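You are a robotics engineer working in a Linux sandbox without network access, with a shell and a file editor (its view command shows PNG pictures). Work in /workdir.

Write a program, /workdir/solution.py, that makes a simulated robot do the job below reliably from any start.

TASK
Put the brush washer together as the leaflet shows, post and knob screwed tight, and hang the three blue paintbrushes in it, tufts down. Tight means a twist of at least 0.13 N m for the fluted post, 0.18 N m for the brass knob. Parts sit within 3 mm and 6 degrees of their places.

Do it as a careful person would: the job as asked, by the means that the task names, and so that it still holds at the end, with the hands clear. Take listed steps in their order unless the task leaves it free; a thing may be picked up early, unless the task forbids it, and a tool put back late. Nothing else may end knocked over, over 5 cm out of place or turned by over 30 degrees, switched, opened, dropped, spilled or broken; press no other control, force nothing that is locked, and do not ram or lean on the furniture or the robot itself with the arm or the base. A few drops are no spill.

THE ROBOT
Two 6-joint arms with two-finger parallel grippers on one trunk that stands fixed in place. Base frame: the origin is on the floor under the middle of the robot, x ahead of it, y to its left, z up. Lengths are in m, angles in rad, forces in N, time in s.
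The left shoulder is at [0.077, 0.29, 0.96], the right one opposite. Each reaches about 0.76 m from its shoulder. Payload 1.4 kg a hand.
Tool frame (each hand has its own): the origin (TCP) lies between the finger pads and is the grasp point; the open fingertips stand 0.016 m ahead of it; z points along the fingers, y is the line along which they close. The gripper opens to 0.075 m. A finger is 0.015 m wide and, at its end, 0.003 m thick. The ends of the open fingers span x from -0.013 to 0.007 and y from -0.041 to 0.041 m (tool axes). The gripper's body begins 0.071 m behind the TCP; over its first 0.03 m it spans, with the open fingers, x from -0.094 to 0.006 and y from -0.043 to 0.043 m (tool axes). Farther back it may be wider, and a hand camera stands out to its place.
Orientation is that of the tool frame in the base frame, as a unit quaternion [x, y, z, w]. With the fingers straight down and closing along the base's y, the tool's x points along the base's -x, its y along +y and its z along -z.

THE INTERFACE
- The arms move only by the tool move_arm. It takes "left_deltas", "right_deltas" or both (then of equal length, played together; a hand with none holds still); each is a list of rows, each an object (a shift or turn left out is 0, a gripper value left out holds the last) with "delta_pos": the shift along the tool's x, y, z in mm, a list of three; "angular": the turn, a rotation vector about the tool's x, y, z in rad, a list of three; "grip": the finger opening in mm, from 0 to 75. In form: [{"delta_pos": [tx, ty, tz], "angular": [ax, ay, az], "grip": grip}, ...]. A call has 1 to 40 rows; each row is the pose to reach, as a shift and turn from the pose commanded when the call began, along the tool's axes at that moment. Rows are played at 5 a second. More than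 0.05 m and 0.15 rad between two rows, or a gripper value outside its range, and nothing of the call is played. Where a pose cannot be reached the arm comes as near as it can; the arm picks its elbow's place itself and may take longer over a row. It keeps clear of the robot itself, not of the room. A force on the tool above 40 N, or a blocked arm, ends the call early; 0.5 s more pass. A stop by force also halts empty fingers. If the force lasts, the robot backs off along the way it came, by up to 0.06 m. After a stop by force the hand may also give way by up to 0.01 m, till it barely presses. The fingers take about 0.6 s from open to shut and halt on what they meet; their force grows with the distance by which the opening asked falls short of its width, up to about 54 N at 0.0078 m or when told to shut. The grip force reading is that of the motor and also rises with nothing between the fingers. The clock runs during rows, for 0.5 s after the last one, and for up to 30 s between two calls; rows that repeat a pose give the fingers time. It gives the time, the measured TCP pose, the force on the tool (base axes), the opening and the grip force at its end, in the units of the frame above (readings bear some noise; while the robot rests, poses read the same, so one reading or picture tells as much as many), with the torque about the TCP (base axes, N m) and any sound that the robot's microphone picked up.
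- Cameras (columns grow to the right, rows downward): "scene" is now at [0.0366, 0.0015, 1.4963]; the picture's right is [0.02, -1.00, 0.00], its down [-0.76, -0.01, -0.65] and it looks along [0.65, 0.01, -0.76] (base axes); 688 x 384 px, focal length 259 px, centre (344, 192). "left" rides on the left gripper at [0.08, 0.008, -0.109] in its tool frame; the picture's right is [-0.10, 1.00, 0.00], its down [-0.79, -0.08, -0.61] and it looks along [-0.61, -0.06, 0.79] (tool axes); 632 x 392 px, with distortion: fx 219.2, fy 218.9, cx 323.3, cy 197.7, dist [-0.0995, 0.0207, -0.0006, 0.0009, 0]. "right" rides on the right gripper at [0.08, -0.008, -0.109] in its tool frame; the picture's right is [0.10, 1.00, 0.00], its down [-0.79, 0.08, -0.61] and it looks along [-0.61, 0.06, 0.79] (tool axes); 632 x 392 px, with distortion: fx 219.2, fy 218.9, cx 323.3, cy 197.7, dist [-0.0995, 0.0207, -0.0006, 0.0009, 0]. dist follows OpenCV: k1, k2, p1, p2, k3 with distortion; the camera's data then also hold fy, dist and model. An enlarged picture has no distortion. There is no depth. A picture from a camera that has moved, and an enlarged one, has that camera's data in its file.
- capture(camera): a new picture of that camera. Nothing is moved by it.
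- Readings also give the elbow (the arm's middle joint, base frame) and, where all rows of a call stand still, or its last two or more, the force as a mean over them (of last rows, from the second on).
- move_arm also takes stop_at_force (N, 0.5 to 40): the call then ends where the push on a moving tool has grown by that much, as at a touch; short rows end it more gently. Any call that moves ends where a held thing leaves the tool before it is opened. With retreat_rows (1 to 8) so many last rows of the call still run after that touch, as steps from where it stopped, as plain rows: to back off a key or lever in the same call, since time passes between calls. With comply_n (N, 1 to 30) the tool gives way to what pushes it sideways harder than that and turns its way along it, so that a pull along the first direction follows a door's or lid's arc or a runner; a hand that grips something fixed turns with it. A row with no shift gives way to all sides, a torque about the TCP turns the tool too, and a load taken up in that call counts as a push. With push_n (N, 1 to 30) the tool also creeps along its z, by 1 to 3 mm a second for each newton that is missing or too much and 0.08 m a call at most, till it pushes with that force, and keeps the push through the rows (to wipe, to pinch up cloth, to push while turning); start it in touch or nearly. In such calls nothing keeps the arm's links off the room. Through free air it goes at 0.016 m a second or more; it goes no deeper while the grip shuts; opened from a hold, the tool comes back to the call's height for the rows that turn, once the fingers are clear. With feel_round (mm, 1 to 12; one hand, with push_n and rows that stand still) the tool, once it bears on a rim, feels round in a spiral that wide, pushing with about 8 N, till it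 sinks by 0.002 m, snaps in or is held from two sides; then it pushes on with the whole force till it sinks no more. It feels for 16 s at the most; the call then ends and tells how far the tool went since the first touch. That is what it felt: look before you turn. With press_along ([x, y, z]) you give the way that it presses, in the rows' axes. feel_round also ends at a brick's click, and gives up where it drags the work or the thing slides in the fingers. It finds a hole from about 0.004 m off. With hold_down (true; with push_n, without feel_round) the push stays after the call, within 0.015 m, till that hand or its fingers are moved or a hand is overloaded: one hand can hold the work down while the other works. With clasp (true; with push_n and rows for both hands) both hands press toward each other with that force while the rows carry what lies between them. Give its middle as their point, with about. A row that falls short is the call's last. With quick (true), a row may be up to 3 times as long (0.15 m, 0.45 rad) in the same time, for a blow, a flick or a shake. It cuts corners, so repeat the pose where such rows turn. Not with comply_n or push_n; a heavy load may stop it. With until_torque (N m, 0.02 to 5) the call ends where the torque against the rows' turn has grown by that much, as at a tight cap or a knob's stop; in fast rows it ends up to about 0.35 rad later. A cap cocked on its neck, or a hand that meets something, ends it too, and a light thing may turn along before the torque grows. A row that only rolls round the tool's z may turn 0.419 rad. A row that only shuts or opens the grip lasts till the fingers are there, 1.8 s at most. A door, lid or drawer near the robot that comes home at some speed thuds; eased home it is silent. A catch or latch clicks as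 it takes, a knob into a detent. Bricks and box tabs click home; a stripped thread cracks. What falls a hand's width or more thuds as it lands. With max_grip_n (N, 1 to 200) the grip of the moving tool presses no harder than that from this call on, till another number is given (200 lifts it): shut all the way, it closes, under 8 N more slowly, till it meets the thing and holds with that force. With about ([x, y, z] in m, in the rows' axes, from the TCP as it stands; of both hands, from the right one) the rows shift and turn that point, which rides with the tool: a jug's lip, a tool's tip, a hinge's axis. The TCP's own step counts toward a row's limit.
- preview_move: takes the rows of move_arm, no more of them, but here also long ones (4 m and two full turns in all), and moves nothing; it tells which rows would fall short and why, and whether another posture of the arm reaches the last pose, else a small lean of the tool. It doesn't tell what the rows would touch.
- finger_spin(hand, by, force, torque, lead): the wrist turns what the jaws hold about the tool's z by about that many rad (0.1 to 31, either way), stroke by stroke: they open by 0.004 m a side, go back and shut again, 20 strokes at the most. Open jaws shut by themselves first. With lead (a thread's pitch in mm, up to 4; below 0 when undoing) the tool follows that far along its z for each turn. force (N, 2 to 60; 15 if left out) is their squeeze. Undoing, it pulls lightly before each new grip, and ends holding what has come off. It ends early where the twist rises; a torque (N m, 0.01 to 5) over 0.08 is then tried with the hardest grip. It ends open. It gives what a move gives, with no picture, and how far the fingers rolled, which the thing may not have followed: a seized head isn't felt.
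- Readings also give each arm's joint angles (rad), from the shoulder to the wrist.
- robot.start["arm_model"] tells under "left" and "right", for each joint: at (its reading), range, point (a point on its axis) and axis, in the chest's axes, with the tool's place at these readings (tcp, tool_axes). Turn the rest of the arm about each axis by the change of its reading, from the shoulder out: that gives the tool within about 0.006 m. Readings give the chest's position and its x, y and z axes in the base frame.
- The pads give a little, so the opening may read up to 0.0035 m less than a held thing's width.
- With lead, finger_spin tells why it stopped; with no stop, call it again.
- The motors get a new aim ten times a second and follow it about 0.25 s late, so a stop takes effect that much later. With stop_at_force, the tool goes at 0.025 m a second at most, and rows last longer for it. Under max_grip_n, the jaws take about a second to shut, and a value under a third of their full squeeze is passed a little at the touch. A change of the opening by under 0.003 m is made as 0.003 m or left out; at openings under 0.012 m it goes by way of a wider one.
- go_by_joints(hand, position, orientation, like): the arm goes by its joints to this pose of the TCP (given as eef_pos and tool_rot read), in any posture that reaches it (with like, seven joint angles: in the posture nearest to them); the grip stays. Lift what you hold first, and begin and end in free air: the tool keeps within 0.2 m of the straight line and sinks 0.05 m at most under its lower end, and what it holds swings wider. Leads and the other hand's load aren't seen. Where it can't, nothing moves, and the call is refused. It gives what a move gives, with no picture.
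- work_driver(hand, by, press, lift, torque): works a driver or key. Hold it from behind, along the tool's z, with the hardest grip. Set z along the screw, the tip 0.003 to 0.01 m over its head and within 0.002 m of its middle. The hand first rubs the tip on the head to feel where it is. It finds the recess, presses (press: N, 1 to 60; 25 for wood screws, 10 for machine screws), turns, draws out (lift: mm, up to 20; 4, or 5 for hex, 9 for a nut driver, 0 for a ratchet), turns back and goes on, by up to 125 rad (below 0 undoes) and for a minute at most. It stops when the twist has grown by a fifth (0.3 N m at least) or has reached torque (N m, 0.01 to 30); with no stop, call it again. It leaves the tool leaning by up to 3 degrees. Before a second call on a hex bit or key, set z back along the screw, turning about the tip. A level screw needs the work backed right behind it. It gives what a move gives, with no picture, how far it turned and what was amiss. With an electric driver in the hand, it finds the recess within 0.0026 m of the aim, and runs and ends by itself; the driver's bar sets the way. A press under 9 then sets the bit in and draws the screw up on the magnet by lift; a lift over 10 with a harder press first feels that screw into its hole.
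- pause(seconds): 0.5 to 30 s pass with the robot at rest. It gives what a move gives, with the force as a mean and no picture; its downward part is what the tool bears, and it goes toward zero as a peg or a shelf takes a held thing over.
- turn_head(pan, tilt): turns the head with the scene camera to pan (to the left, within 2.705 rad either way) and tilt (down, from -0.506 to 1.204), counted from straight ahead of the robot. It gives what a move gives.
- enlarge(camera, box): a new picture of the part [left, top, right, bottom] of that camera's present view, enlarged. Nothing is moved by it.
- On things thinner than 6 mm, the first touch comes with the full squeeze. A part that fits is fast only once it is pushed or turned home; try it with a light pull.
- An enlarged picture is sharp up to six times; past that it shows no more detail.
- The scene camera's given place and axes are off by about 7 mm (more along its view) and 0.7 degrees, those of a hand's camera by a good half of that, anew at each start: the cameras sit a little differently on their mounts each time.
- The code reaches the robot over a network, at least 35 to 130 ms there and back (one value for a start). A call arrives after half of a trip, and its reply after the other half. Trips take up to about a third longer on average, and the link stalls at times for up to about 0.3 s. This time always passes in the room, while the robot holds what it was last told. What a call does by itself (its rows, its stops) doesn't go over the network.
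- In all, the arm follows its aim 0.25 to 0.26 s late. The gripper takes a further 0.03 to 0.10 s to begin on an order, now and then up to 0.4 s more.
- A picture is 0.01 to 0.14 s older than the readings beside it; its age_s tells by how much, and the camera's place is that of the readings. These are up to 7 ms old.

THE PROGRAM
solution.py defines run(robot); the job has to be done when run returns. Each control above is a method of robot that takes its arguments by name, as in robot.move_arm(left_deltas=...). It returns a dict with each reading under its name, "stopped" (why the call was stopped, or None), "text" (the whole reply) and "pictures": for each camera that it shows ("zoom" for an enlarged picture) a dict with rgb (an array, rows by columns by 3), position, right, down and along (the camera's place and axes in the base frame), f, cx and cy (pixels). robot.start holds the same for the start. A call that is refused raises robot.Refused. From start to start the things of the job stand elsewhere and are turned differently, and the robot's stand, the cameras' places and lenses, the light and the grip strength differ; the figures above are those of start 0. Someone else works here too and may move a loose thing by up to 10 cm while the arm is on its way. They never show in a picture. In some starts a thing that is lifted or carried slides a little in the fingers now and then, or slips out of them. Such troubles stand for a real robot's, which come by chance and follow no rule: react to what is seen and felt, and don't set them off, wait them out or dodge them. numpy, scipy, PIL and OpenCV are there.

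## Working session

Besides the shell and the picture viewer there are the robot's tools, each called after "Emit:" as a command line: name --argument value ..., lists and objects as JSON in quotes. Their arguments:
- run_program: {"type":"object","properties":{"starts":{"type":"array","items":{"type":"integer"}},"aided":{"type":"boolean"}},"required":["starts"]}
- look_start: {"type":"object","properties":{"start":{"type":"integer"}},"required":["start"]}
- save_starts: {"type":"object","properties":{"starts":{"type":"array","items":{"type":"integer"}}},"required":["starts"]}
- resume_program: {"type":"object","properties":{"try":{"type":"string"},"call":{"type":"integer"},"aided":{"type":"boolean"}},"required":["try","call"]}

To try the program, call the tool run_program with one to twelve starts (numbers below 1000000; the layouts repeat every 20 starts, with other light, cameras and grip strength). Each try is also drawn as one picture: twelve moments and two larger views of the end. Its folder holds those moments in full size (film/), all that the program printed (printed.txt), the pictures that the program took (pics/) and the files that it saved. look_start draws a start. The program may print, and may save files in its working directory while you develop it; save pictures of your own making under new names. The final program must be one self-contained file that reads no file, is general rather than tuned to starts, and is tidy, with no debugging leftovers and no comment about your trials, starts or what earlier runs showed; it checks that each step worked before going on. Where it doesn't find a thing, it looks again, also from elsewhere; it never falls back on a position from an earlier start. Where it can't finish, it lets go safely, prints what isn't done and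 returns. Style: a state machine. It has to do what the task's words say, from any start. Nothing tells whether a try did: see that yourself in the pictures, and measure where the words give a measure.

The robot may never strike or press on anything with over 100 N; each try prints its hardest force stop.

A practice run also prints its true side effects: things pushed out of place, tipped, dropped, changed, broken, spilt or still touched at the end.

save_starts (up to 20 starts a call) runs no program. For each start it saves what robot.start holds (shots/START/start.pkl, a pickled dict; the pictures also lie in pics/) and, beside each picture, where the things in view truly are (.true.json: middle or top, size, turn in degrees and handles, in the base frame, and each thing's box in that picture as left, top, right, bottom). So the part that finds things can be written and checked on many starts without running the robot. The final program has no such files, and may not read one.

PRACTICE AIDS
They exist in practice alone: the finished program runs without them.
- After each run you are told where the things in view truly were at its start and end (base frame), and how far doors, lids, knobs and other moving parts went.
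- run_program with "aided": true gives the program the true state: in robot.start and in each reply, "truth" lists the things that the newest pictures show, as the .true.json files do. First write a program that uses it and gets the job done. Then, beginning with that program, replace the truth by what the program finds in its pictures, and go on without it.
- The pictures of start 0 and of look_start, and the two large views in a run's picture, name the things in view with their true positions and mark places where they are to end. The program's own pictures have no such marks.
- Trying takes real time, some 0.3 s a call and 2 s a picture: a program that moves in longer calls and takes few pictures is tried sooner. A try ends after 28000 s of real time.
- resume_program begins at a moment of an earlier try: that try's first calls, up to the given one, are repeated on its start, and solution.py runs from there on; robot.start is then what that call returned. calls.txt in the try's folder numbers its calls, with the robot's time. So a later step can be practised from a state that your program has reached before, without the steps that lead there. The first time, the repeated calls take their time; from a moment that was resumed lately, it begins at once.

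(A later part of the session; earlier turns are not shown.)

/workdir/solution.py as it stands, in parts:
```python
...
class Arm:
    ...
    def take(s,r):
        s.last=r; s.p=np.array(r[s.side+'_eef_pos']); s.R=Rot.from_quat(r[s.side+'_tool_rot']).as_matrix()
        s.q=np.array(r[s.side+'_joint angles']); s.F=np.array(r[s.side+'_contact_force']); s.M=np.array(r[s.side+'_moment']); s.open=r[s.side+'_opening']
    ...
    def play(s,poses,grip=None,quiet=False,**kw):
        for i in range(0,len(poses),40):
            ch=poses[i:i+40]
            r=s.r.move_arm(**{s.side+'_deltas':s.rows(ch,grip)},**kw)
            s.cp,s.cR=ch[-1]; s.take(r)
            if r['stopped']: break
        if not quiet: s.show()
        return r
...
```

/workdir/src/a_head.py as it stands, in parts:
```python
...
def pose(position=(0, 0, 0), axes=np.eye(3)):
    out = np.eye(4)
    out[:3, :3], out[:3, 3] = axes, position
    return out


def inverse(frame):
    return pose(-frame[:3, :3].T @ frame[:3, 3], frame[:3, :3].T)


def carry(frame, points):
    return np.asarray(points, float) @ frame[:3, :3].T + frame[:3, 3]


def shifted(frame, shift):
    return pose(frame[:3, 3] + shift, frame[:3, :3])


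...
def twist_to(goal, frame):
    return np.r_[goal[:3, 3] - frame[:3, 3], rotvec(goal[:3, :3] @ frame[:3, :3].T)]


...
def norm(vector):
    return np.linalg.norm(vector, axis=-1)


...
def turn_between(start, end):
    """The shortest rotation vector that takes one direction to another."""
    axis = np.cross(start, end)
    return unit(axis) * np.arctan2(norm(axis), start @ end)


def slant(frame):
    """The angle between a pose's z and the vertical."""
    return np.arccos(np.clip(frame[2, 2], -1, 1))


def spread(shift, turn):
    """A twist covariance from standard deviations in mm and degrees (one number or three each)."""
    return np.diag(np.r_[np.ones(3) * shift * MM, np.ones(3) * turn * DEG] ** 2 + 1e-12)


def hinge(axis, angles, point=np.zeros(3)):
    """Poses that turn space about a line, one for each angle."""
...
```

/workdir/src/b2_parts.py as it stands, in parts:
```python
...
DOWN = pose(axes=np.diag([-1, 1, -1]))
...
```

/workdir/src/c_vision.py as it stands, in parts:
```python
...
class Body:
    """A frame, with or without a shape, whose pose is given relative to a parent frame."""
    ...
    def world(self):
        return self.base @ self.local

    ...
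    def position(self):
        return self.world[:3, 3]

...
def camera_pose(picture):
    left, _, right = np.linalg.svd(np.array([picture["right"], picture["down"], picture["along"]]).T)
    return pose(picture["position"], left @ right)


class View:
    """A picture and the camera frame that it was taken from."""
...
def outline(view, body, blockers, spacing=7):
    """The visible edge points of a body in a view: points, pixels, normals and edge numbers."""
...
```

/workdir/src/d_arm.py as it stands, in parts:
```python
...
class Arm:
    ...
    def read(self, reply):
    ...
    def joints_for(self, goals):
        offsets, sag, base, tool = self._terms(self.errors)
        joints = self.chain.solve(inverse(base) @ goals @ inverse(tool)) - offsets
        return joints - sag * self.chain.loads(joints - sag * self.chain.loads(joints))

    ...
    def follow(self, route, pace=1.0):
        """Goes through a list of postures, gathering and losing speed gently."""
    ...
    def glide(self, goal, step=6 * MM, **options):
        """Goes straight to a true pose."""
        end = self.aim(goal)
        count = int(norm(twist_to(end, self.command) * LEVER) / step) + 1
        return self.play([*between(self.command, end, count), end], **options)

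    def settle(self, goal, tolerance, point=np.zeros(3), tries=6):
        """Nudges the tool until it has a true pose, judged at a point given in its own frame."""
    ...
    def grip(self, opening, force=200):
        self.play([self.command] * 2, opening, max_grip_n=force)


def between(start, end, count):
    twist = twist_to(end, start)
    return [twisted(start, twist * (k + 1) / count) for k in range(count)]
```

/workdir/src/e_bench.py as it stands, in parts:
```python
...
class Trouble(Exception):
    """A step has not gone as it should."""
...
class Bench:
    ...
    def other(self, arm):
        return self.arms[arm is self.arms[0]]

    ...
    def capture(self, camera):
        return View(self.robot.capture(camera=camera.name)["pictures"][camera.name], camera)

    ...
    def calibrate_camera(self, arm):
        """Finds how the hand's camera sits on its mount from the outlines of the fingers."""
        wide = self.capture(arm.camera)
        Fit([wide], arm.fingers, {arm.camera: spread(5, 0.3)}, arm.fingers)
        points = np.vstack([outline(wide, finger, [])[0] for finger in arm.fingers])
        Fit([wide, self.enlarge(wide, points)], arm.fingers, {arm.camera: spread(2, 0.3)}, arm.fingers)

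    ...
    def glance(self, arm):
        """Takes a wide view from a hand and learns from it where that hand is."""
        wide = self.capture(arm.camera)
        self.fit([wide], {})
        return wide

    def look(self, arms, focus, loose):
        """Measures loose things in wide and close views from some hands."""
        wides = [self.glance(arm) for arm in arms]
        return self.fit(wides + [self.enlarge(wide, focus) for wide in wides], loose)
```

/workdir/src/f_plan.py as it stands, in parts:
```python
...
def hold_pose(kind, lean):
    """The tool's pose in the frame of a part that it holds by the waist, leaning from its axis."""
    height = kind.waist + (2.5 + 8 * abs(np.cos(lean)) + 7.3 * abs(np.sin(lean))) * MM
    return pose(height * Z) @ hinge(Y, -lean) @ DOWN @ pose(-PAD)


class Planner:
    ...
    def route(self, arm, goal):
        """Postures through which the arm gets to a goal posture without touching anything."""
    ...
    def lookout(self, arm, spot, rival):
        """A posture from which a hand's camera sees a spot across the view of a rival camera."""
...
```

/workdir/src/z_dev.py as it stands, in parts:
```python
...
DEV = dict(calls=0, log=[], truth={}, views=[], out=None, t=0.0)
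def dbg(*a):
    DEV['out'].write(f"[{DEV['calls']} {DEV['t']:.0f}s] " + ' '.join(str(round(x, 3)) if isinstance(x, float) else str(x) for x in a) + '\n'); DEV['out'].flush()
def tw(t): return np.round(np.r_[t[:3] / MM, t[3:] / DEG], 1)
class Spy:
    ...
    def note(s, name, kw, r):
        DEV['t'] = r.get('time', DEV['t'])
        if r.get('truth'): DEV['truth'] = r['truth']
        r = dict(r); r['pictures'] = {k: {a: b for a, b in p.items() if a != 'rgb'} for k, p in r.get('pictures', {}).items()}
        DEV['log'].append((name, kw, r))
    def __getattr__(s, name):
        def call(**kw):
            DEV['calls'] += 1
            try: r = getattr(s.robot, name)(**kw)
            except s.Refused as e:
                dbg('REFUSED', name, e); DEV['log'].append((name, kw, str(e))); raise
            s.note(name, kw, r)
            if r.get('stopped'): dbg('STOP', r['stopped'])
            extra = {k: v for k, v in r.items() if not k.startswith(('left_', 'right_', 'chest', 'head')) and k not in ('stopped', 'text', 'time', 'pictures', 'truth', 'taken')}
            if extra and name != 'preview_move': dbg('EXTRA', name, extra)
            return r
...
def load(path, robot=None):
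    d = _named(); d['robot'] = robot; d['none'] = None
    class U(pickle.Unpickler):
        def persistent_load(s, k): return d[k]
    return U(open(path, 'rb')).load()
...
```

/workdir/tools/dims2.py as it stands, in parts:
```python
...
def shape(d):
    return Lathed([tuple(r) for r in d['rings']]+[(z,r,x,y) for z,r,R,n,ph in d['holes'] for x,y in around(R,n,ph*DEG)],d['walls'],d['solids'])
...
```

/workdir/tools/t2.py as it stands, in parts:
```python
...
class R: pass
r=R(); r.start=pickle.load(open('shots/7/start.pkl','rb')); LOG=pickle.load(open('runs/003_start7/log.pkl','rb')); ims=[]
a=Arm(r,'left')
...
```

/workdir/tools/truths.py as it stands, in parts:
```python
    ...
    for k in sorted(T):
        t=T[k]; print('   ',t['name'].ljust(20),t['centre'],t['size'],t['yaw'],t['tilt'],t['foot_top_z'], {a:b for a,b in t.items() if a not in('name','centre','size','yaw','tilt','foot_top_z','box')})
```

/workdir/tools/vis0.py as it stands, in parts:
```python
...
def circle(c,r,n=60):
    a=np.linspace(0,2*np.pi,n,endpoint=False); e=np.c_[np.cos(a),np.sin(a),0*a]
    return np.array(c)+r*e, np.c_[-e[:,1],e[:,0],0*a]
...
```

```bash
cd /workdir && cat > src/g_job.py <<'EOF'
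# ---------------------------------------------------------------------------------------------
# The job, as a state machine: each state does one step, checks it and names the next state
# ---------------------------------------------------------------------------------------------

STATES = "survey choose locate approach grasp bring insert screw release verify".split()


class Job:
    def __init__(self, robot):
        self.bench = Bench(robot)
        self.planner = Planner(self.bench)
        self.done, self.part, self.arm = [], None, None

    def run(self, state):
        while state:
            state = state()

    def travel(self, arm, joints):
        if norm(joints - arm.joints) > 0.03:
            stopped = arm.follow(self.planner.route(arm, joints))
            if stopped:
                raise Trouble(stopped)

    def survey(self):
        bench = self.bench
        for arm in bench.arms:
            arm.follow([arm.parked])
        bench.robot.turn_head(pan=0.0, tilt=1.1)
        bench.map()
        for arm in bench.arms:
            for y, yaw, lean in ((0.3, -40, 15), (0.2, -90, 25), (0.15, 10, 5)):
                frame = pose([0.35, y * arm.outward, 0.95]) @ hinge(Z, yaw * DEG * arm.outward) @ hinge(Y, -lean * DEG)
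                self.travel(arm, arm.joints_for(frame @ DOWN))
                if y == 0.3:
                    bench.calibrate_camera(arm)
                bench.glance(arm)
            self.travel(arm, arm.parked)
        return self.choose

    def choose(self):
        self.part = next((part for part in self.bench.parts if part not in self.done), None)
        return self.locate if self.part else None

    @property
    def seat(self):
        return pose(self.bench.pot.position + self.part.kind.seat * Z)

    def locate(self):
        plans = {arm: self.planner.grasp(arm, self.part, self.seat) for arm in self.bench.arms}
        self.arm = max(plans, key=lambda arm: plans[arm][0])
        ease, take, self.setting = plans[self.arm]
        dbg('plan', self.arm.side, ease, 'lean', np.arccos(-take[2, 2]) / DEG, self.arm.joints_for(take), self.arm.joints_for(self.setting))
        self.hold = inverse(self.part.world) @ take
        return self.approach

    def approach(self):
        bench, arm, part = self.bench, self.arm, self.part
        self.travel(bench.other(arm), bench.other(arm).parked)
        arm.grip(part.kind.width + 16 * MM)
        skin = carry(part.world, part.shape.skin)
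        rise = pose((skin[:, 2].max() - (part.world @ self.hold)[2, 3] + 40 * MM) * Z)
        self.travel(arm, arm.joints_for(rise @ part.world @ self.hold))
        bench.look([arm], skin, {part: spread((3, 3, 0.05), (0.05, 0.05, 5))})
        return self.grasp

    def grasp(self):
        bench, arm, part = self.bench, self.arm, self.part
        arm.glide(pose(6 * MM * Z) @ part.world @ self.hold)
        bench.look([arm], carry(part.world, part.shape.skin), {part: spread((1, 1, 0.05), (0.05, 0.05, 2))})
        arm.glide(part.world @ self.hold, step=2 * MM)
        arm.settle(part.world @ self.hold, 1 * MM)
        dbg('before grip', tw(twist_to(part.world @ self.hold, arm.tool.world)), arm.force)
        arm.grip(0, part.kind.squeeze)
        dbg('gripped', arm.opening, arm.force, tw(twist_to(part.world @ self.hold, arm.tool.world)))
        part.put(part.world, arm.tool)
        arm.glide(pose(25 * MM * Z) @ arm.tool.world)
        bench.look([arm], carry(part.world, part.shape.skin), {part: spread((1.5, 1, 1.5), (0.7, 2, 0.7))})
        dbg('held', arm.opening, arm.force, tw(twist_to(part.local, inverse(self.hold))))
        return self.bring

    def tool_for(self, height):
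        """The tool's pose that has the held part upright over its seat, with its foot at a height."""
        frame = self.setting @ self.part.local
        upright = pose(self.seat[:3, 3] + (height - self.part.kind.seat) * Z,
                       rot(turn_between(frame[:3, 2], Z)) @ frame[:3, :3])
        return upright @ inverse(self.part.local)

    def bring(self):
        bench, arm, part = self.bench, self.arm, self.part
        self.travel(arm, arm.joints_for(self.tool_for(part.kind.entry + 12 * MM)))
        helper = bench.other(arm)
        self.travel(helper, self.planner.lookout(helper, part.position, arm.camera.position))
        return self.insert

    def insert(self):
        bench, arm, part, kind = self.bench, self.arm, self.part, self.part.kind
        for attempt in range(5):
            for gap in (12, 4)[attempt > 0:]:
                arm.glide(self.tool_for(kind.entry + gap * MM), step=3 * MM)
                focus = np.vstack([carry(part.world, part.shape.skin), part.position - 30 * MM * Z])
                bench.look(bench.arms, focus, {part: spread((1, 0.7, 1), (0.7, 1.5, 0.7)), bench.pot: spread((1.5, 1.5, 0.05), 0.05)})
                dbg('over', tw(twist_to(part.world, self.seat))[:3], slant(part.world) / DEG)
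            arm.settle(self.tool_for(kind.entry + 2 * MM), 0.6 * MM, part.local[:3, 3])
            dbg('settled', tw(twist_to(part.world, self.seat))[:3], slant(part.world) / DEG, arm.force)
            for k in range(20):
                end = pose(-4 * MM * Z) @ arm.command
                arm.play(between(arm.command, end, 3))
                dbg('down', tw(twist_to(part.world, self.seat))[:3], slant(part.world) / DEG, arm.force, arm.moment, tw(twist_to(arm.command, arm.reading)))
                if arm.reading[2, 3] - arm.command[2, 3] > 9 * MM:
                    break
            if part.position[2] - bench.pot.position[2] < kind.entry - 8 * MM or kind.torque:
                return self.screw if kind.torque else self.release
        raise Trouble('no insertion')

    def screw(self):
        return None

    def release(self):
        bench, arm, part = self.bench, self.arm, self.part
        arm.play(between(arm.command, arm.reading, 2))
        part.put(pose(self.seat[:3, 3], rot(turn_between(part.world[:3, 2], Z)) @ part.world[:3, :3]))
        arm.grip(part.kind.width + 10 * MM)
        arm.glide(pose(45 * MM * Z) @ arm.tool.world)
        return self.verify

    def verify(self):
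        bench, part = self.bench, self.part
        bench.look(bench.arms, carry(part.world, part.shape.skin), {part: spread(2, 2), bench.pot: spread((1.5, 1.5, 0.05), 0.05)})
        dbg('seated', tw(twist_to(part.world, self.seat))[:3], slant(part.world) / DEG)
        self.done.append(part)
        return self.choose


def run(robot):
    job = Job(robot)
    job.run(job.survey)
EOF
cat > src/y_stub.py <<'EOF'
def _map(s):
    r = s.robot.capture(camera='scene'); T = r['truth']; p = r['pictures']['scene']
    s.head = Body(camera_pose(p), name='scene'); wide = View(p, s.head)
    get = lambda n: [t for t in T if n in t['name'].split()]
    c = get('post')[0]['centre']; s.pot.local = pose([c[0] + 0.08, c[1] - 0.31, 0.742]); s.board.local = shifted(s.pot.local, [-0.03, 0, 0])
    for part in s.parts[:4]:
        t = get(part.name)[0]; part.local = pose([*t['centre'][:2], 0.742], rot(Z * (t['yaw'] + 30) * DEG))
    for part, y in zip(s.parts[4:], (-0.17, -0.245, -0.32)):
        part.local = pose(s.pot.position + [-0.096, y, 0.0163], rot(Y * 90 * DEG))
    s.known = [s.board, s.pot, *s.parts]
    Fit([wide], s.known, {s.head: spread(10, 0.8)}, s.blockers)
Bench.map = _map
EOF
cat > tools/build.sh <<'EOF'
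#!/bin/bash
# build.sh 'OPT dict' [extra files]   |   build.sh final
cd /workdir
CORE=$(ls src/[a-h]_*.py src/b2_parts.py | sed 's/b2_/b~/' | LC_ALL=C sort | sed 's/b~/b2_/')
if [ "$1" = final ]; then cat $CORE > solution.py; else
O="$1"; shift; { cat $CORE; echo; echo "OPT = dict($O)"; cat src/z_dev.py "$@"; } > solution.py; fi
python3 -m py_compile solution.py
EOF
chmod +x tools/build.sh
cat > tools/dev.py <<'EOF'
import sys, os, glob, json
sys.dont_write_bytecode=True
OPT={}
_core=sorted(glob.glob('/workdir/src/[a-h]_*.py')+['/workdir/src/b2_parts.py'],key=lambda f:f.replace('b2_','b~'))
for _f in _core+['/workdir/src/z_dev.py']: exec(compile(open(_f).read(),_f,'exec'))
DEV['out']=sys.stdout
def rundir(n): return glob.glob(f'/workdir/runs/{int(n):03d}_*')[0]
def grid(ims,cols):
    h=max(i.shape[0] for i in ims); w=max(i.shape[1] for i in ims); M=np.zeros((h*((len(ims)+cols-1)//cols),w*cols,3),np.uint8)
    for k,i in enumerate(ims): r,c=divmod(k,cols); M[r*h:r*h+i.shape[0],c*w:c*w+i.shape[1]]=i
    return M
def readlog(n):
    d=rundir(n); log=pickle.load(open(d+'/log.pkl','rb'))
    files=sorted([f for f in glob.glob(d+'/pics/*.png')],key=lambda f:int(os.path.basename(f).split('_')[0]))
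    need=[p for _,_,r in log[1:] if isinstance(r,dict) for p in r['pictures'].values()]
    for p,f in zip(need,files[len(files)-len(need):]): p['file']=f
    for k,p in log[0][2]['pictures'].items(): p['file']=f'{d}/pics/000_{k}.png'
    return log
def withrgb(p): return dict(p,rgb=cv2.imread(p['file'])[...,::-1])
def draw(v,bodies,blockers,sc=1,flip=False,text='',gamma=1):
    im=cv2.resize(np.ascontiguousarray((255*(v.rgb[...,::-1]/255)**gamma).astype(np.uint8)),None,fx=sc,fy=sc,interpolation=cv2.INTER_CUBIC if sc>1 else cv2.INTER_AREA)
    for k,b in enumerate(bodies):
        for u in (outline(v,b,blockers)[1]+0.5)*sc-0.5:
            cv2.circle(im,(int(round(u[0]*4)),int(round(u[1]*4))),3,[(0,0,255),(0,255,0),(255,0,255),(0,255,255)][k%4],-1,cv2.LINE_AA,2)
    if flip: im=np.ascontiguousarray(im[::-1,::-1])
    cv2.putText(im,text,(3,14),0,0.5,(0,255,255),1)
    return im
class Replay:
    class Refused(Exception): pass
    def __init__(s,n,at=0):
        s.log=readlog(n); s.at=at; s.start=s.full(s.log[0][2])
    def full(s,r): return dict(r,pictures={k:withrgb(p) for k,p in r['pictures'].items() if os.path.exists(p['file'])})
    def __getattr__(s,name):
        def call(**kw):
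            s.at+=1
            if s.at>=len(s.log) or s.log[s.at][0]!=name: print('DIVERGED',s.at,name); raise SystemExit
            r=s.log[s.at][2]
            if isinstance(r,str): raise s.Refused(r)
            return s.full(r)
        return call
EOF
cat > tools/see.py <<'EOF'
# see.py run [-r] [-cN] [-sSIZE] numbers...   (-r: raw)
exec(open('/workdir/tools/dev.py').read())
n=sys.argv[1]; log=readlog(n); stubs={s.number:s for s in load(rundir(n)+'/views.pkl')}; ims=[]; cols=3; size=520; raw=False
for a in sys.argv[2:]:
    if a=='-r': raw=not raw; continue
    if a.startswith('-c'): cols=int(a[2:]); continue
    if a.startswith('-s'): size=int(a[2:]); continue
    lo,hi=(a.split(':')*2)[:2]
    for k in sorted(stubs):
        if not int(lo)<=k<=int(hi): continue
        s=stubs[k]; p=withrgb(list(log[k][2]['pictures'].values())[0]); v=View(p,Body(s.state[0])); B=[(Body(w,sh),f) for sh,w,f in s.state[1]]; cam=log[k][1]['camera']
        ims.append(draw(v,[b for b,f in B if f and not raw],[b for b,f in B],min(size/v.size[0],size*0.7/v.size[1]),cam!='scene',f'{k} {cam}',0.8))
cv2.imwrite('/workdir/v/a.png',grid(ims,min(cols,len(ims))))
EOF
tools/build.sh "" src/y_stub.py
```

```text
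(no output)
```

Emit:
run_program --starts '[12]' --aided true

```text
start 12: the program ran to its end; ended at 164 s after 105 calls; force stops 0; side effects: washer post is still touched; picture: runs/006_start12/film.png
truly, at the start (base frame, m): washer sieve middle [0.321, 0.191, 0.753], turned 157.0 degrees; brush holder disc middle [0.512, 0.262, 0.752], turned -63.0 degrees; blue paintbrush middle [0.409, -0.115, 0.758], turned -90.0 degrees; blue paintbrush middle [0.409, -0.19, 0.758], turned -90.0 degrees; blue paintbrush middle [0.409, -0.265, 0.758], turned -90.0 degrees; fluted post middle [0.34, 0.365, 0.787], turned -90.0 degrees; brass knob middle [0.407, 0.374, 0.75], turned -66.0 degrees; washer pot middle [0.42, 0.055, 0.767], turned -90.0 degrees; brush washer board middle [0.39, 0.055, 0.744], turned -90.0 degrees
truly, at the end (base frame, m): washer sieve middle [0.421, 0.054, 0.771], turned 140.0 degrees; brush holder disc middle [0.512, 0.262, 0.752], turned -63.0 degrees; blue paintbrush middle [0.41, -0.115, 0.758], turned -90.0 degrees; blue paintbrush middle [0.41, -0.19, 0.758], turned -90.0 degrees; blue paintbrush middle [0.41, -0.265, 0.758], turned -90.0 degrees; fluted post middle [0.42, 0.054, 0.833], turned 134.0 degrees; brass knob middle [0.407, 0.374, 0.75], turned -66.0 degrees; washer pot middle [0.42, 0.055, 0.767], turned -90.0 degrees; brush washer board middle [0.39, 0.055, 0.744], turned -90.0 degrees; brush washer leaflet middle [0.737, 0.024, 0.863], turned -78.0 degrees
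```

```bash
cd /workdir && cut -c1-230 runs/006_start12/dbg.txt
```

```text
[0 0s] STATE survey 
[1 4s] EXTRA move_arm {"left joints allow a turn about the tool's z of": [1.745, -2.443]}
[2 10s] EXTRA move_arm {"right joints allow a turn about the tool's z of": [2.443, -1.745]}
[4 11s]    fit [4] scene[0. 0. 0. 0. 0. 0.]  0.0s
[5 16s] EXTRA move_arm {"left joints allow a turn about the tool's z of": [1.396, -2.967]}
[6 16s]    fit [6] left[ 1.8 -2.   3.5  0.1 -0.1  0. ] :0.86/21 :1.00/21 0.0s
[7 16s] EXTRA enlarge {'2.04 times; it has an f, cx and cy of its own': ''}
[7 16s]    fit [6, 7] left[ 0.4  0.1 -0.2  0.  -0.2 -0. ] :0.95/64 :1.00/65 0.0s
[8 16s]    fit [8] tool[ 0.4  0.7 -1.3  1.3  0.6 -3.9] boa:0.99/93 pot:0.58/48 sie:0.95/43 pos:0.58/38 dis:0.80/55 kno:0.90/20 bru:0.55/20 bru:0.67/18 bru:0.44/16 0.2s
[9 19s] EXTRA move_arm {"left joints allow a turn about the tool's z of": [0.698, -3.491]}
[10 19s]    fit [10] tool[ 1.4  0.9  0.7  0.4 -0.1  0.1] boa:1.00/77 pot:0.69/102 sie:0.92/49 dis:1.00/5 bru:0.58/33 bru:0.52/31 bru:0.48/31 0.2s
[11 25s] EXTRA move_arm {"left joints allow a turn about the tool's z of": [2.793, -1.396]}
[12 25s]    fit [12] tool[ 1.3  1.8  0.4  0.6  0.3 -0.1] boa:0.99/98 pot:0.69/120 sie:0.94/51 pos:0.69/36 dis:0.70/40 kno:1.00/16 bru:0.68/50 bru:0.75/56 bru:0.75/48 0.2s
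[13 30s] EXTRA move_arm {"left joints allow a turn about the tool's z of": [1.745, -2.443]}
[14 35s] EXTRA move_arm {"right joints allow a turn about the tool's z of": [2.967, -1.396]}
[15 35s]    fit [15] right[ 7.6  0.7 -3.2  0.2  0.1 -0.2] :1.00/20 :0.95/20 0.0s
[16 35s] EXTRA enlarge {'2.22 times; it has an f, cx and cy of its own': ''}
[16 35s]    fit [15, 16] right[ 0.2 -0.3 -0.4  0.  -0.1 -0.1] :1.00/64 :0.95/64 0.0s
[17 35s]    fit [17] tool[-1.4 -1.7 -2.  -2.   1.3 -0.2] boa:0.99/121 pot:0.69/29 sie:0.96/23 pos:0.76/21 kno:0.89/9 bru:0.69/39 bru:0.79/43 bru:0.74/47 0.2s
[18 39s] EXTRA move_arm {"right joints allow a turn about the tool's z of": [3.665, -0.698]}
[19 39s]    fit [19] tool[ 1.  -1.2  1.8 -0.6  0.   0.1] boa:1.00/79 pot:0.72/69 sie:0.85/20 pos:0.80/20 dis:0.67/3 kno:0.88/8 bru:0.84/50 bru:0.81/59 0.1s
[20 44s] EXTRA move_arm {"right joints allow a turn about the tool's z of": [1.396, -2.793]}
[21 44s]    fit [21] tool[ 0.2 -1.2 -0.3 -0.7  0.6  0.3] boa:1.00/81 pot:0.78/118 sie:0.91/55 dis:0.87/54 bru:0.81/47 bru:0.74/46 bru:0.78/40 0.2s
[22 50s] EXTRA move_arm {"right joints allow a turn about the tool's z of": [2.443, -1.745]}
[22 50s] STATE choose 
[22 50s] STATE locate sieve
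[22 50s] plan left 0.999 lean 20.0 [ 0.39  0.27  2.51 -0.01  1.55  0.06] [ 0.59  0.65  1.78  0.34  1.52 -0.03]
[22 50s] STATE approach sieve
[23 52s] EXTRA move_arm {"left joints allow a turn about the tool's z of": [1.745, -2.443]}
[24 57s] EXTRA move_arm {"left joints allow a turn about the tool's z of": [2.269, -2.094]}
[25 57s]    fit [25] tool[ 0.6  0.1 -0.2  0.1  0.3 -0.1] boa:0.97/146 pot:0.68/37 sie:0.84/74 pos:0.61/36 dis:0.90/59 kno:0.93/30 bru:0.67/46 bru:0.69/45 bru:0.68/44 0.2s
[26 57s] EXTRA enlarge {'2.99 times; it has an f, cx and cy of its own': ''}
[26 57s]    fit [25, 26] tool[ 0.1  0.1 -0.1 -0.  -0.  -0. ] sieve[ 0.1  0.5  0.  -0.   0.   0. ] boa:0.97/146 pot:0.63/38 sie:0.91/291 pos:0.57/35 dis:0.88/59 kno:0.93/30 bru:0.70/46 bru:0.67/45 bru:0.66/44 0.3s
[26 57s] STATE grasp sieve
[27 60s] EXTRA move_arm {"left joints allow a turn about the tool's z of": [2.269, -2.094]}
[28 60s]    fit [28] tool[-0.3  0.3  0.5 -0.   0.  -0.2] boa:0.99/136 pot:0.61/18 sie:0.90/73 pos:0.30/10 dis:0.86/49 kno:0.93/30 bru:0.68/44 bru:0.70/47 bru:0.79/42 0.2s
[29 60s] EXTRA enlarge {'3.13 times; it has an f, cx and cy of its own': ''}
[29 60s]    fit [28, 29] tool[-0.1 -0.2 -0.1  0.  -0.   0. ] sieve[-0.4 -0.1  0.  -0.  -0.   0. ] boa:0.99/136 pot:0.56/18 sie:0.94/287 pos:0.38/8 dis:0.88/49 kno:0.93/30 bru:0.66/44 bru:0.70/47 bru:0.74/42 0.2s
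[30 62s] EXTRA move_arm {"left joints allow a turn about the tool's z of": [2.269, -2.094]}
[31 63s] EXTRA move_arm {"left joints allow a turn about the tool's z of": [2.269, -2.094]}
[31 63s] before grip [-0.3  0.5 -0.7  0.2  0.   0.1] [-0.6 -0.3  0.6]
[32 65s] EXTRA move_arm {"left joints allow a turn about the tool's z of": [2.269, -2.094]}
[32 65s] gripped 0.0211 [-0.7  0.9  1.6] [-0.3 -0.1 -0.2  0.   0.2  0.1]
[33 67s] EXTRA move_arm {"left joints allow a turn about the tool's z of": [2.269, -2.094]}
[34 67s]    fit [34] tool[-0.  -0.2  0.1 -0.1  0.   0.1] boa:0.97/151 pot:0.63/27 pos:0.58/26 dis:0.88/60 kno:0.94/31 bru:0.70/46 bru:0.60/45 bru:0.76/45 0.1s
[35 67s] EXTRA enlarge {'3.17 times; it has an f, cx and cy of its own': ''}
[35 67s]    fit [34, 35] tool[ 0.   0.2 -0.1 -0.  -0.  -0. ] sieve[ 0.1  0.2 -0.3 -0.   0.2  0. ] boa:0.97/149 pot:0.78/45 sie:0.94/254 pos:0.58/26 dis:0.88/60 kno:0.94/31 bru:0.72/46 bru:0.60/45 bru:0.76/45 0.3s
[35 67s] held 0.0211 [-0.9  0.3 -1.2] [ 0.5  0.  -0.2  0.   0.3 -0.1]
[35 67s] STATE bring sieve
[36 70s] EXTRA move_arm {"left joints allow a turn about the tool's z of": [2.094, -2.094]}
[37 77s] EXTRA move_arm {"right joints allow a turn about the tool's z of": [1.92, -2.269]}
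[37 77s] STATE insert sieve
[38 78s] EXTRA move_arm {"left joints allow a turn about the tool's z of": [2.094, -2.094]}
[39 78s]    fit [39] tool[-0.2  0.6 -1.9  0.1  0.1 -0.1] boa:0.96/83 pot:0.66/114 dis:0.96/47 bru:0.84/56 bru:0.71/52 bru:0.64/47 0.1s
[40 78s]    fit [40] tool[-0.4 -1.1 -1.3 -0.3  0.2  0.2] boa:1.00/74 pot:0.67/90 pos:0.76/34 dis:0.67/3 kno:0.91/11 bru:0.97/37 bru:0.97/33 0.1s
[41 78s] EXTRA enlarge {'3.22 times; it has an f, cx and cy of its own': ''}
[42 78s] EXTRA enlarge {'5.12 times; it has an f, cx and cy of its own': ''}
[42 78s]    fit [39, 40, 41, 42] tool[ 0.3 -0.   0.  -0.   0.   0. ] tool[ 0.  0.  0. -0.  0.  0.] sieve[-0.4 -0.1  0.4 -0.3  0.   0.1] pot[ 0.2 -0.  -0.   0.  -0.   0. ] boa:0.99/197 pot:0.83/650 sie:0.88/432 pos:0.76/34 dis:0.95
[42 78s] over [-1.   2.9 42.5] 0.574
[43 81s] EXTRA move_arm {"left joints allow a turn about the tool's z of": [2.094, -2.094]}
[44 81s]    fit [44] tool[-0.4 -0.2  0.2  0.  -0.   0. ] boa:0.99/85 pot:0.70/120 dis:0.95/41 bru:0.74/57 bru:0.68/53 bru:0.71/48 0.1s
[45 81s]    fit [45] tool[-0.1 -0.  -0.1  0.  -0.  -0. ] boa:1.00/74 pot:0.63/84 pos:0.74/34 kno:0.91/11 bru:0.97/36 bru:0.97/33 0.1s
[46 81s] EXTRA enlarge {'3.19 times; it has an f, cx and cy of its own': ''}
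[47 81s] EXTRA enlarge {'5.12 times; it has an f, cx and cy of its own': ''}
[47 81s]    fit [44, 45, 46, 47] tool[ 0.2  0.  -0.  -0.  -0.   0. ] tool[ 0.  0.  0. -0.  0.  0.] sieve[-0. -0.  0. -0.  0.  0.] pot[ 0.1  0.  -0.   0.  -0.   0. ] boa:1.00/206 pot:0.83/647 sie:0.87/430 pos:0.71/34 dis:0.94/64 kn
[47 81s] over [-0.5  1.2 38.2] 0.431
[48 84s] EXTRA move_arm {"left joints allow a turn about the tool's z of": [2.094, -2.094]}
[49 85s] EXTRA move_arm {"left joints allow a turn about the tool's z of": [2.094, -2.094]}
[50 86s] EXTRA move_arm {"left joints allow a turn about the tool's z of": [2.094, -2.094]}
[51 87s] EXTRA move_arm {"left joints allow a turn about the tool's z of": [2.094, -2.094]}
[52 88s] EXTRA move_arm {"left joints allow a turn about the tool's z of": [2.094, -2.094]}
[53 90s] EXTRA move_arm {"left joints allow a turn about the tool's z of": [2.094, -2.094]}
[53 90s] settled [-0.4 -0.8 34.8] 0.148 [-2.2  1.3 -1.6]
[54 91s] EXTRA move_arm {"left joints allow a turn about the tool's z of": [1.396, -2.094]}
[54 91s] down [ 0.4 -0.2 34. ] 0.122 [-0.5  0.8 -0.1] [-0.01  0.01 -0.03] [ 1.9 -0.5 -1.3 -0.  -0.3  0.1]
[55 92s] EXTRA move_arm {"left joints allow a turn about the tool's z of": [1.396, -2.094]}
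[55 92s] down [ 0.6 -0.4 32.1] 0.075 [-1.4  0.8  0.9] [ 0.03  0.01 -0.02] [ 1.8 -0.4 -3.4  0.1 -0.3  0.1]
[56 94s] EXTRA move_arm {"left joints allow a turn about the tool's z of": [1.222, -2.094]}
[56 94s] down [ 0.5 -0.3 26.4] 0.19 [ 0.5  0.2 -0.7] [0.   0.01 0.01] [ 1.8 -0.4 -1.7 -0.1 -0.4  0.1]
[57 95s] EXTRA move_arm {"left joints allow a turn about the tool's z of": [1.222, -2.094]}
[57 95s] down [ 0.2  0.1 21.9] 0.198 [-0.2 -0.1 -1.4] [ 0.    0.02 -0.03] [ 2.1 -0.7 -1.2 -0.1 -0.5 -0. ]
[58 96s] EXTRA move_arm {"left joints allow a turn about the tool's z of": [1.222, -2.094]}
[58 96s] down [ 1.   0.2 17.4] 0.199 [-0.4 -0.9 -1.3] [0.02 0.01 0.  ] [ 1.4 -0.8 -0.7 -0.1 -0.5 -0. ]
[59 97s] EXTRA move_arm {"left joints allow a turn about the tool's z of": [1.222, -2.094]}
[59 97s] down [ 0.8  0.2 14. ] 0.199 [-0.2  0.   0. ] [0.01 0.06 0.01] [ 1.6 -0.8 -1.3 -0.1 -0.5 -0. ]
[60 98s] EXTRA move_arm {"left joints allow a turn about the tool's z of": [1.222, -2.094]}
[60 98s] down [ 0.6 -0.5 10.5] 0.125 [-0.2  1.3 -0.5] [ 0.03  0.   -0.02] [ 1.9 -0.1 -1.8 -0.  -0.3  0.1]
[61 100s] EXTRA move_arm {"left joints allow a turn about the tool's z of": [1.222, -2.094]}
[61 100s] down [0.8 0.1 6.5] 0.117 [-1.  -0.3 -0.4] [0.02 0.03 0.  ] [ 1.7 -0.7 -1.8 -0.  -0.4 -0. ]
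[62 101s] EXTRA move_arm {"left joints allow a turn about the tool's z of": [1.222, -2.094]}
[62 101s] down [1.  0.3 2.3] 0.201 [-0.4  0.5 -0.2] [0.01 0.03 0.03] [ 1.5 -0.8 -1.6 -0.1 -0.5 -0. ]
[63 102s] EXTRA move_arm {"left joints allow a turn about the tool's z of": [1.222, -2.094]}
[63 102s] down [1.  0.2 0.1] 0.201 [-0.1 -0.4  1.7] [-0.02 -0.02  0.02] [ 1.5 -0.7 -3.4 -0.1 -0.5 -0. ]
[64 103s] EXTRA move_arm {"left joints allow a turn about the tool's z of": [1.222, -2.094]}
[64 103s] down [ 0.5 -0.3 -0.6] 0.193 [-1.4  0.8  3.6] [-0.02 -0.03  0.01] [ 2.  -0.2 -6.7 -0.1 -0.4  0.1]
[65 104s] EXTRA move_arm {"left joints allow a turn about the tool's z of": [1.222, -2.094]}
[65 104s] down [ 1.3  0.2 -0.7] 0.201 [-1.5  1.3  7.1] [ 0.02 -0.08  0.02] [  1.2  -0.7 -10.6  -0.1  -0.5  -0. ]
[65 104s] STATE release sieve
[66 105s] EXTRA move_arm {"left joints allow a turn about the tool's z of": [1.222, -2.094]}
[67 107s] EXTRA move_arm {"left joints allow a turn about the tool's z of": [1.222, -2.094]}
[68 109s] EXTRA move_arm {"left joints allow a turn about the tool's z of": [2.094, -2.094]}
[68 109s] STATE verify sieve
[69 109s]    fit [69] tool[-0.7 -1.2 -0.5  0.1  0.1 -0.1] boa:1.00/87 pot:0.66/166 sie:0.98/45 dis:0.98/41 bru:0.79/53 bru:0.64/50 bru:0.62/48 0.2s
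[70 109s]    fit [70] tool[-0.6  0.1 -0.2 -0.   0.   0. ] boa:1.00/75 pot:0.77/108 sie:0.87/15 pos:0.71/34 dis:0.65/17 kno:0.91/11 bru:0.91/35 bru:0.97/32 0.1s
[71 109s] EXTRA enlarge {'3.07 times; it has an f, cx and cy of its own': ''}
[72 109s] EXTRA enlarge {'5.06 times; it has an f, cx and cy of its own': ''}
[72 109s]    fit [69, 70, 71, 72] tool[-0.1 -0.2  0.1  0.  -0.   0. ] tool[-0.2  0.1  0.  -0.   0.   0. ] sieve[ 0.5 -0.7  0.1 -0.1  0.1  0. ] pot[-0.1 -0.2  0.  -0.   0.   0. ] boa:1.00/170 pot:0.85/958 sie:0.94/280 pos:0.82/34 d
[72 109s] seated [ 0.6 -0.5  0.1] 0.092
[72 109s] STATE choose sieve
[72 109s] STATE locate post
[72 109s] plan left 0.84 lean 45.0 [ 0.01  0.08  2.75 -0.28  2.14  0.79] [ 0.4   0.5   1.88  0.36  0.84 -0.96]
[72 109s] STATE approach post
[73 118s] EXTRA move_arm {"right joints allow a turn about the tool's z of": [2.443, -1.745]}
[74 119s] EXTRA move_arm {"left joints allow a turn about the tool's z of": [2.094, -2.094]}
[75 124s] EXTRA move_arm {"left joints allow a turn about the tool's z of": [3.142, -1.222]}
[76 124s]    fit [76] tool[-0.4 -2.1 -0.7 -0.3  0.2 -0.4] boa:0.97/70 pos:0.70/60 dis:0.91/94 kno:0.90/20 0.1s
[77 124s] EXTRA enlarge {'2.47 times; it has an f, cx and cy of its own': ''}
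[77 124s]    fit [76, 77] tool[ 0.  -0.1 -0.   0.  -0.  -0. ] post[ 0.3  0.4  0.   0.  -0.  -0. ] boa:0.99/161 pos:0.78/204 dis:0.91/94 kno:0.94/71 0.2s
[77 124s] STATE grasp post
[78 128s] EXTRA move_arm {"left joints allow a turn about the tool's z of": [3.142, -1.222]}
[79 128s]    fit [79] tool[-0.5 -0.3  0.4 -0.1  0.1 -0.1] boa:0.97/71 pos:0.73/63 dis:0.92/91 kno:0.90/20 0.1s
[80 128s] EXTRA enlarge {'2.27 times; it has an f, cx and cy of its own': ''}
[80 128s]    fit [79, 80] tool[ 0.1 -0.   0.1 -0.   0.   0. ] post[0.2 0.2 0.  0.  0.  0. ] boa:0.99/148 pos:0.78/200 dis:0.91/91 kno:0.86/64 0.2s
[81 130s] EXTRA move_arm {"left joints allow a turn about the tool's z of": [3.142, -1.222]}
[82 131s] EXTRA move_arm {"left joints allow a turn about the tool's z of": [3.142, -1.222]}
[82 131s] before grip [-0.3 -0.1  0.1 -0.   0.2 -0. ] [-0.2 -1.1  0.9]
[83 133s] EXTRA move_arm {"left joints allow a turn about the tool's z of": [3.142, -1.222]}
[83 133s] gripped 0.0189 [ 0.1 -0.2  0.5] [ 0.2 -0.6  0.5 -0.   0.3  0.1]
[84 135s] EXTRA move_arm {"left joints allow a turn about the tool's z of": [3.142, -1.222]}
[85 135s]    fit [85] tool[-0.2 -0.2  0.1  0.   0.  -0. ] boa:0.99/69 dis:0.90/91 kno:0.95/20 0.1s
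[86 135s] EXTRA enlarge {'2.24 times; it has an f, cx and cy of its own': ''}
[86 135s]    fit [85, 86] tool[ 0.1 -0.   0.1 -0.   0.   0. ] post[-0.8  0.6 -2.8  0.1 -0.1 -0.1] boa:0.99/152 pos:0.48/163 dis:0.90/91 kno:0.94/64 0.2s
[86 135s] held 0.0184 [-1.2  0.7  0.2] [-0.7  0.2 -3.6 -0.2  0.1 -0. ]
[86 135s] STATE bring post
[87 143s] EXTRA move_arm {"left joints allow a turn about the tool's z of": [1.047, -3.142]}
[88 150s] EXTRA move_arm {"right joints allow a turn about the tool's z of": [0.524, -3.665]}
[88 150s] STATE insert post
[89 150s] EXTRA move_arm {"left joints allow a turn about the tool's z of": [1.047, -3.142]}
[90 150s]    fit [90] tool[ 0.4 -0.6  0.4  0.   0.1  0.2] boa:0.98/84 pot:0.68/146 sie:0.88/42 bru:0.73/33 bru:0.56/25 bru:0.81/16 0.1s
[91 150s]    fit [91] tool[-0.4 -0.8 -0.1 -0.1  0.   0. ] boa:1.00/92 pot:0.74/126 sie:0.79/29 dis:1.00/28 bru:0.68/47 bru:0.79/48 bru:0.73/48 0.2s
[92 150s] EXTRA enlarge {'1.78 times; it has an f, cx and cy of its own': ''}
[93 150s] EXTRA enlarge {'2.36 times; it has an f, cx and cy of its own': ''}
[93 150s]    fit [90, 91, 92, 93] tool[-0.  -0.  -0.3 -0.   0.  -0. ] tool[ 0.  -0.  -0.1  0.  -0.  -0. ] post[-0.3 -0.3  0.4  0.2 -0.1 -0.2] pot[-0.  0.  0. -0. -0.  0.] boa:0.99/319 pot:0.79/577 sie:0.88/212 pos:0.56/226 dis:1.0
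[93 150s] over [-0.1  0.6 22.3] 0.691
[94 154s] EXTRA move_arm {"left joints allow a turn about the tool's z of": [1.047, -3.142]}
[95 154s]    fit [95] tool[-0.1  0.1  0.3  0.1  0.1  0.1] boa:0.95/84 pot:0.70/148 sie:0.86/42 bru:0.67/33 bru:0.56/25 bru:0.56/16 0.1s
[96 154s]    fit [96] tool[-0.1  0.   0.  -0.   0.   0. ] boa:1.00/92 pot:0.73/127 sie:0.86/29 dis:0.96/27 bru:0.72/47 bru:0.77/48 bru:0.73/48 0.1s
[97 154s] EXTRA enlarge {'1.81 times; it has an f, cx and cy of its own': ''}
[98 154s] EXTRA enlarge {'2.37 times; it has an f, cx and cy of its own': ''}
[98 154s]    fit [95, 96, 97, 98] tool[-0.   0.  -0.2 -0.1  0.   0. ] tool[ 0.  0. -0.  0. -0. -0.] post[ 0.2  0.  -0.   0.1  0.3 -0.1] pot[ 0.  0.  0. -0. -0.  0.] boa:0.99/320 pot:0.78/603 sie:0.80/218 pos:0.55/231 dis:1.00/28 b
[98 154s] over [-0.   0.  18.1] 0.452
[99 157s] EXTRA move_arm {"left joints allow a turn about the tool's z of": [1.047, -3.142]}
[100 158s] EXTRA move_arm {"left joints allow a turn about the tool's z of": [1.047, -3.142]}
[101 159s] EXTRA move_arm {"left joints allow a turn about the tool's z of": [1.047, -3.142]}
[102 160s] EXTRA move_arm {"left joints allow a turn about the tool's z of": [1.047, -3.142]}
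[103 162s] EXTRA move_arm {"left joints allow a turn about the tool's z of": [1.047, -3.142]}
[104 163s] EXTRA move_arm {"left joints allow a turn about the tool's z of": [1.047, -3.142]}
[104 163s] settled [ 0.3 -1.2 16.2] 0.921 [-2.5  4.8 12.2]
[105 164s] EXTRA move_arm {"left joints allow a turn about the tool's z of": [1.047, -3.142]}
[105 164s] down [ 0.2 -1.5 15.9] 1.117 [-4.   5.3 12.1] [0.05 0.04 0.03] [ -0.9   2.8 -31.1   3.   -0.4  -0.4]
[105 164s] STATE screw post
```

```bash
cd /workdir && sed -i "s/not k.startswith(('left_', 'right_', 'chest', 'head'))/not k.startswith(('left_', 'right_', 'chest', 'head')) and 'joints allow' not in k and 'of its own' not in k/" src/z_dev.py && python3 tools/see.py 6 -s600 47 46 80 86 97 98
```

```text
(no output)
```

View /workdir/v/a.png

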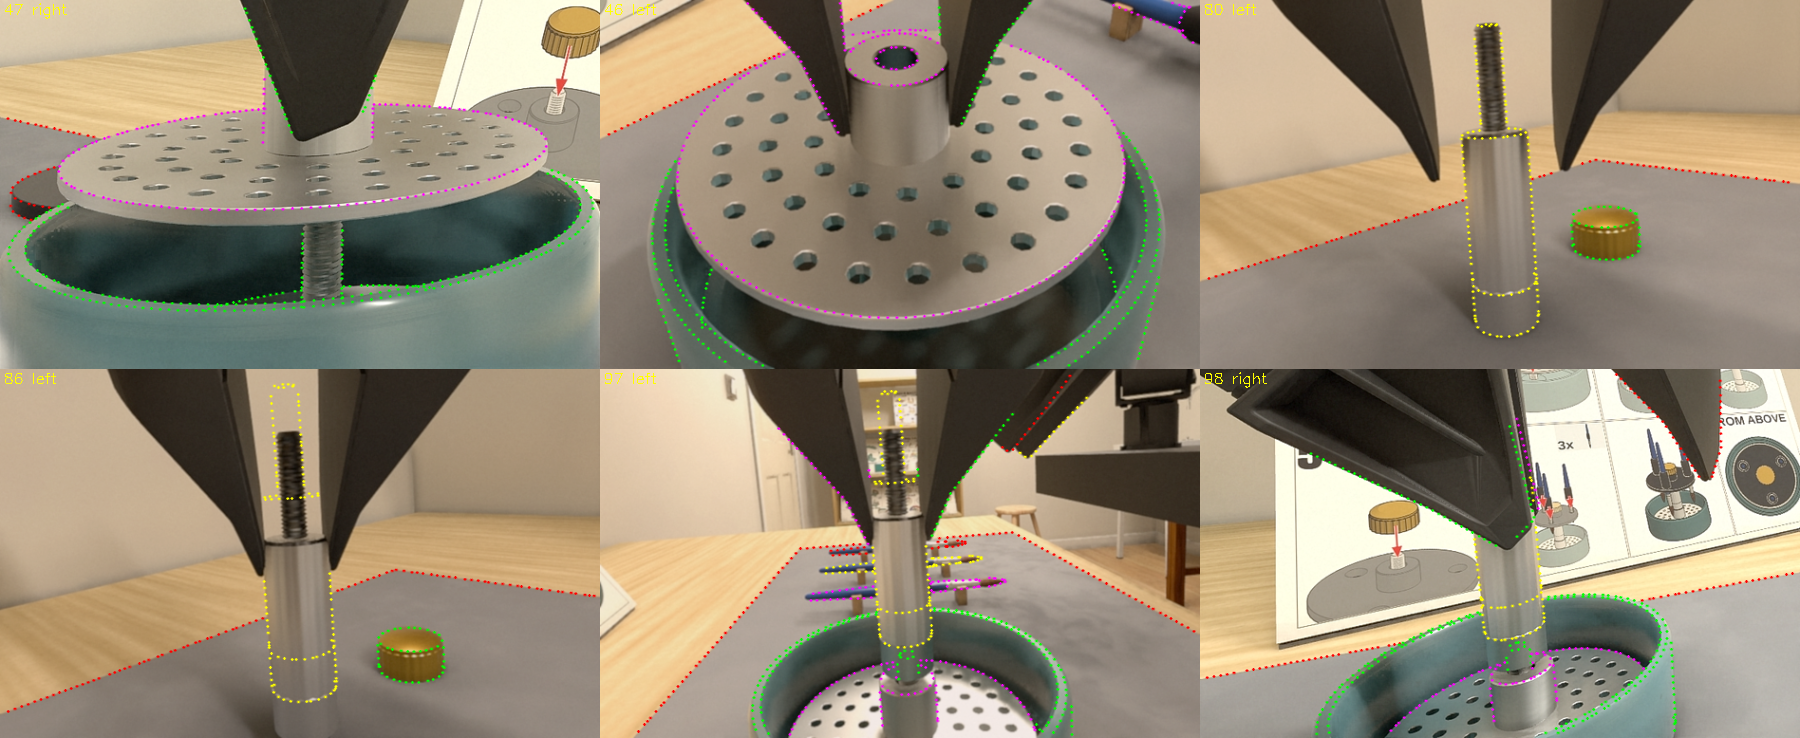

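```bash
cd /workdir && cat > src/x1.py <<'EOF'
def T(n): return [(t['centre'], t['yaw'], t['tilt'], t['foot_top_z'], {k: v for k, v in t.items() if k not in ('name','centre','yaw','tilt','foot_top_z','size','box')}) for t in DEV['truth'] if n in t['name'].split()]
def script(job):
    bench, arm, part = job.bench, job.arm, job.part
    OPT['fits'] = 0
    arm.play(between(arm.command, arm.reading, 3)); bench.capture(bench.arms[1].camera); dbg('relaxed', T('post'), arm.force)
    arm.grip(0.034); bench.capture(bench.arms[1].camera); dbg('open', T('post'))
    part.put(pose(bench.pot.position + 0.0455 * Z))
    bench.look(bench.arms, carry(part.world, part.shape.skin), {part: spread(2, 3), bench.pot: spread((1.5, 1.5, 0.05), 0.05)})
    dbg('stands', tw(twist_to(part.world, job.seat)))
    base = pose(part.position); hold = hold_pose(part.kind, 20 * DEG)
    at = lambda yaw: base @ hinge(Z, yaw * DEG) @ hold
    arm.glide(at(-80)); arm.glide(at(-30), step=0.01)
    for stroke in range(12):
        arm.glide(at(-30), step=0.01); arm.glide(at(45), step=0.01); arm.settle(at(45), 1 * MM)
        arm.grip(0, 30)
        for yaw in range(45 - 25, -106, -25):
            goal = pose(-5 * MM * Z) @ at(yaw)
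            stop = arm.glide(goal, step=0.008)
            dbg('turn', yaw, tw(twist_to(arm.tool.world, at(yaw))), arm.force, arm.moment)
            if abs(arm.moment[2]) > 0.3: return
        bench.capture(bench.arms[1].camera); dbg('stroke', stroke, T('post'), T('pot'), T('sieve'))
        if abs(T('pot')[0][1] + 90) > 10: return
        base = pose([*base[:2, 3], (arm.tool.world @ inverse(hold))[2, 3]])
        arm.glide(at(yaw)); arm.grip(0.032)
OPT['script'] = script
EOF
tools/build.sh "resume='/workdir/runs/006_start12/st/0105_screw.pkl'" src/x1.py
```

```text
(no output)
```

Emit:
resume_program --try "006_start12" --call 105 --aided true

```text
start 12: the program ran to its end; ended at 201 s after 26 calls; force stops 0; side effects: washer post is still touched; picture: runs/007_start12/film.png
truly, at the start (base frame, m): washer sieve middle [0.321, 0.191, 0.753], turned 157.0 degrees; brush holder disc middle [0.512, 0.262, 0.752], turned -63.0 degrees; blue paintbrush middle [0.409, -0.115, 0.758], turned -90.0 degrees; blue paintbrush middle [0.409, -0.19, 0.758], turned -90.0 degrees; blue paintbrush middle [0.409, -0.265, 0.758], turned -90.0 degrees; fluted post middle [0.34, 0.365, 0.787], turned -90.0 degrees; brass knob middle [0.407, 0.374, 0.75], turned -66.0 degrees; washer pot middle [0.42, 0.055, 0.767], turned -90.0 degrees; brush washer board middle [0.39, 0.055, 0.744], turned -90.0 degrees
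truly, at the end (base frame, m): washer sieve middle [0.427, 0.05, 0.772], turned 111.0 degrees; brush holder disc middle [0.512, 0.262, 0.752], turned -63.0 degrees; blue paintbrush middle [0.41, -0.115, 0.758], turned -90.0 degrees; blue paintbrush middle [0.41, -0.19, 0.758], turned -90.0 degrees; blue paintbrush middle [0.41, -0.265, 0.758], turned -90.0 degrees; fluted post middle [0.426, 0.051, 0.833], turned -1.0 degrees; washer pot middle [0.427, 0.051, 0.768], turned -119.0 degrees; brush washer board middle [0.39, 0.055, 0.744], turned -90.0 degrees; brush washer leaflet middle [0.737, 0.024, 0.863], turned -78.0 degrees
```

```bash
cd /workdir && cut -c1-260 runs/007*/dbg.txt
```

```text
[2 165s] relaxed [([0.42, 0.054, 0.833], 134.0, 0, [0.788, 0.879], {})] [-2.3 -0.7  0.5]
[4 167s] open [([0.42, 0.054, 0.833], 134.0, 0, [0.788, 0.879], {})]
[8 167s] stands [ 0.  -0.1  5.2 -0.   0.1 -0. ]
[20 191s] turn 20 [-1.4  9.3  3.   2.  -0.   0.5] [-1.9  2.2  3.6] [-0.13 -0.02 -0.01]
[21 193s] turn -5 [-1.4  9.8  3.6  1.8  0.1  0.9] [-1.2  2.2  5.1] [-0.16 -0.09  0.  ]
[22 195s] turn -30 [ 3.1  7.8  3.4  1.1 -0.7  1.2] [1.  1.6 4. ] [-0.09  0.17  0.01]
[23 197s] turn -55 [ 5.6  3.7  3.7  0.3 -1.6  1.1] [0.3 1.2 0.5] [-0.02  0.19  0.01]
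[24 199s] turn -80 [ 6.8  1.8  3.1 -0.2 -1.3  0.7] [-0.7  0.4  4.1] [0.01 0.08 0.03]
[25 201s] turn -105 [ 5.8 -1.6  3.1 -0.9 -1.5  0.5] [0.9 0.6 2.5] [0.16 0.26 0.  ]
[26 201s] stroke 0 [([0.426, 0.051, 0.833], -1.0, 0, [0.788, 0.879], {})] [([0.427, 0.051, 0.768], -119.0, 0, [0.742, 0.794], {})] [([0.427, 0.05, 0.772], 111.0, 0, [0.76, 0.784], {})]
```

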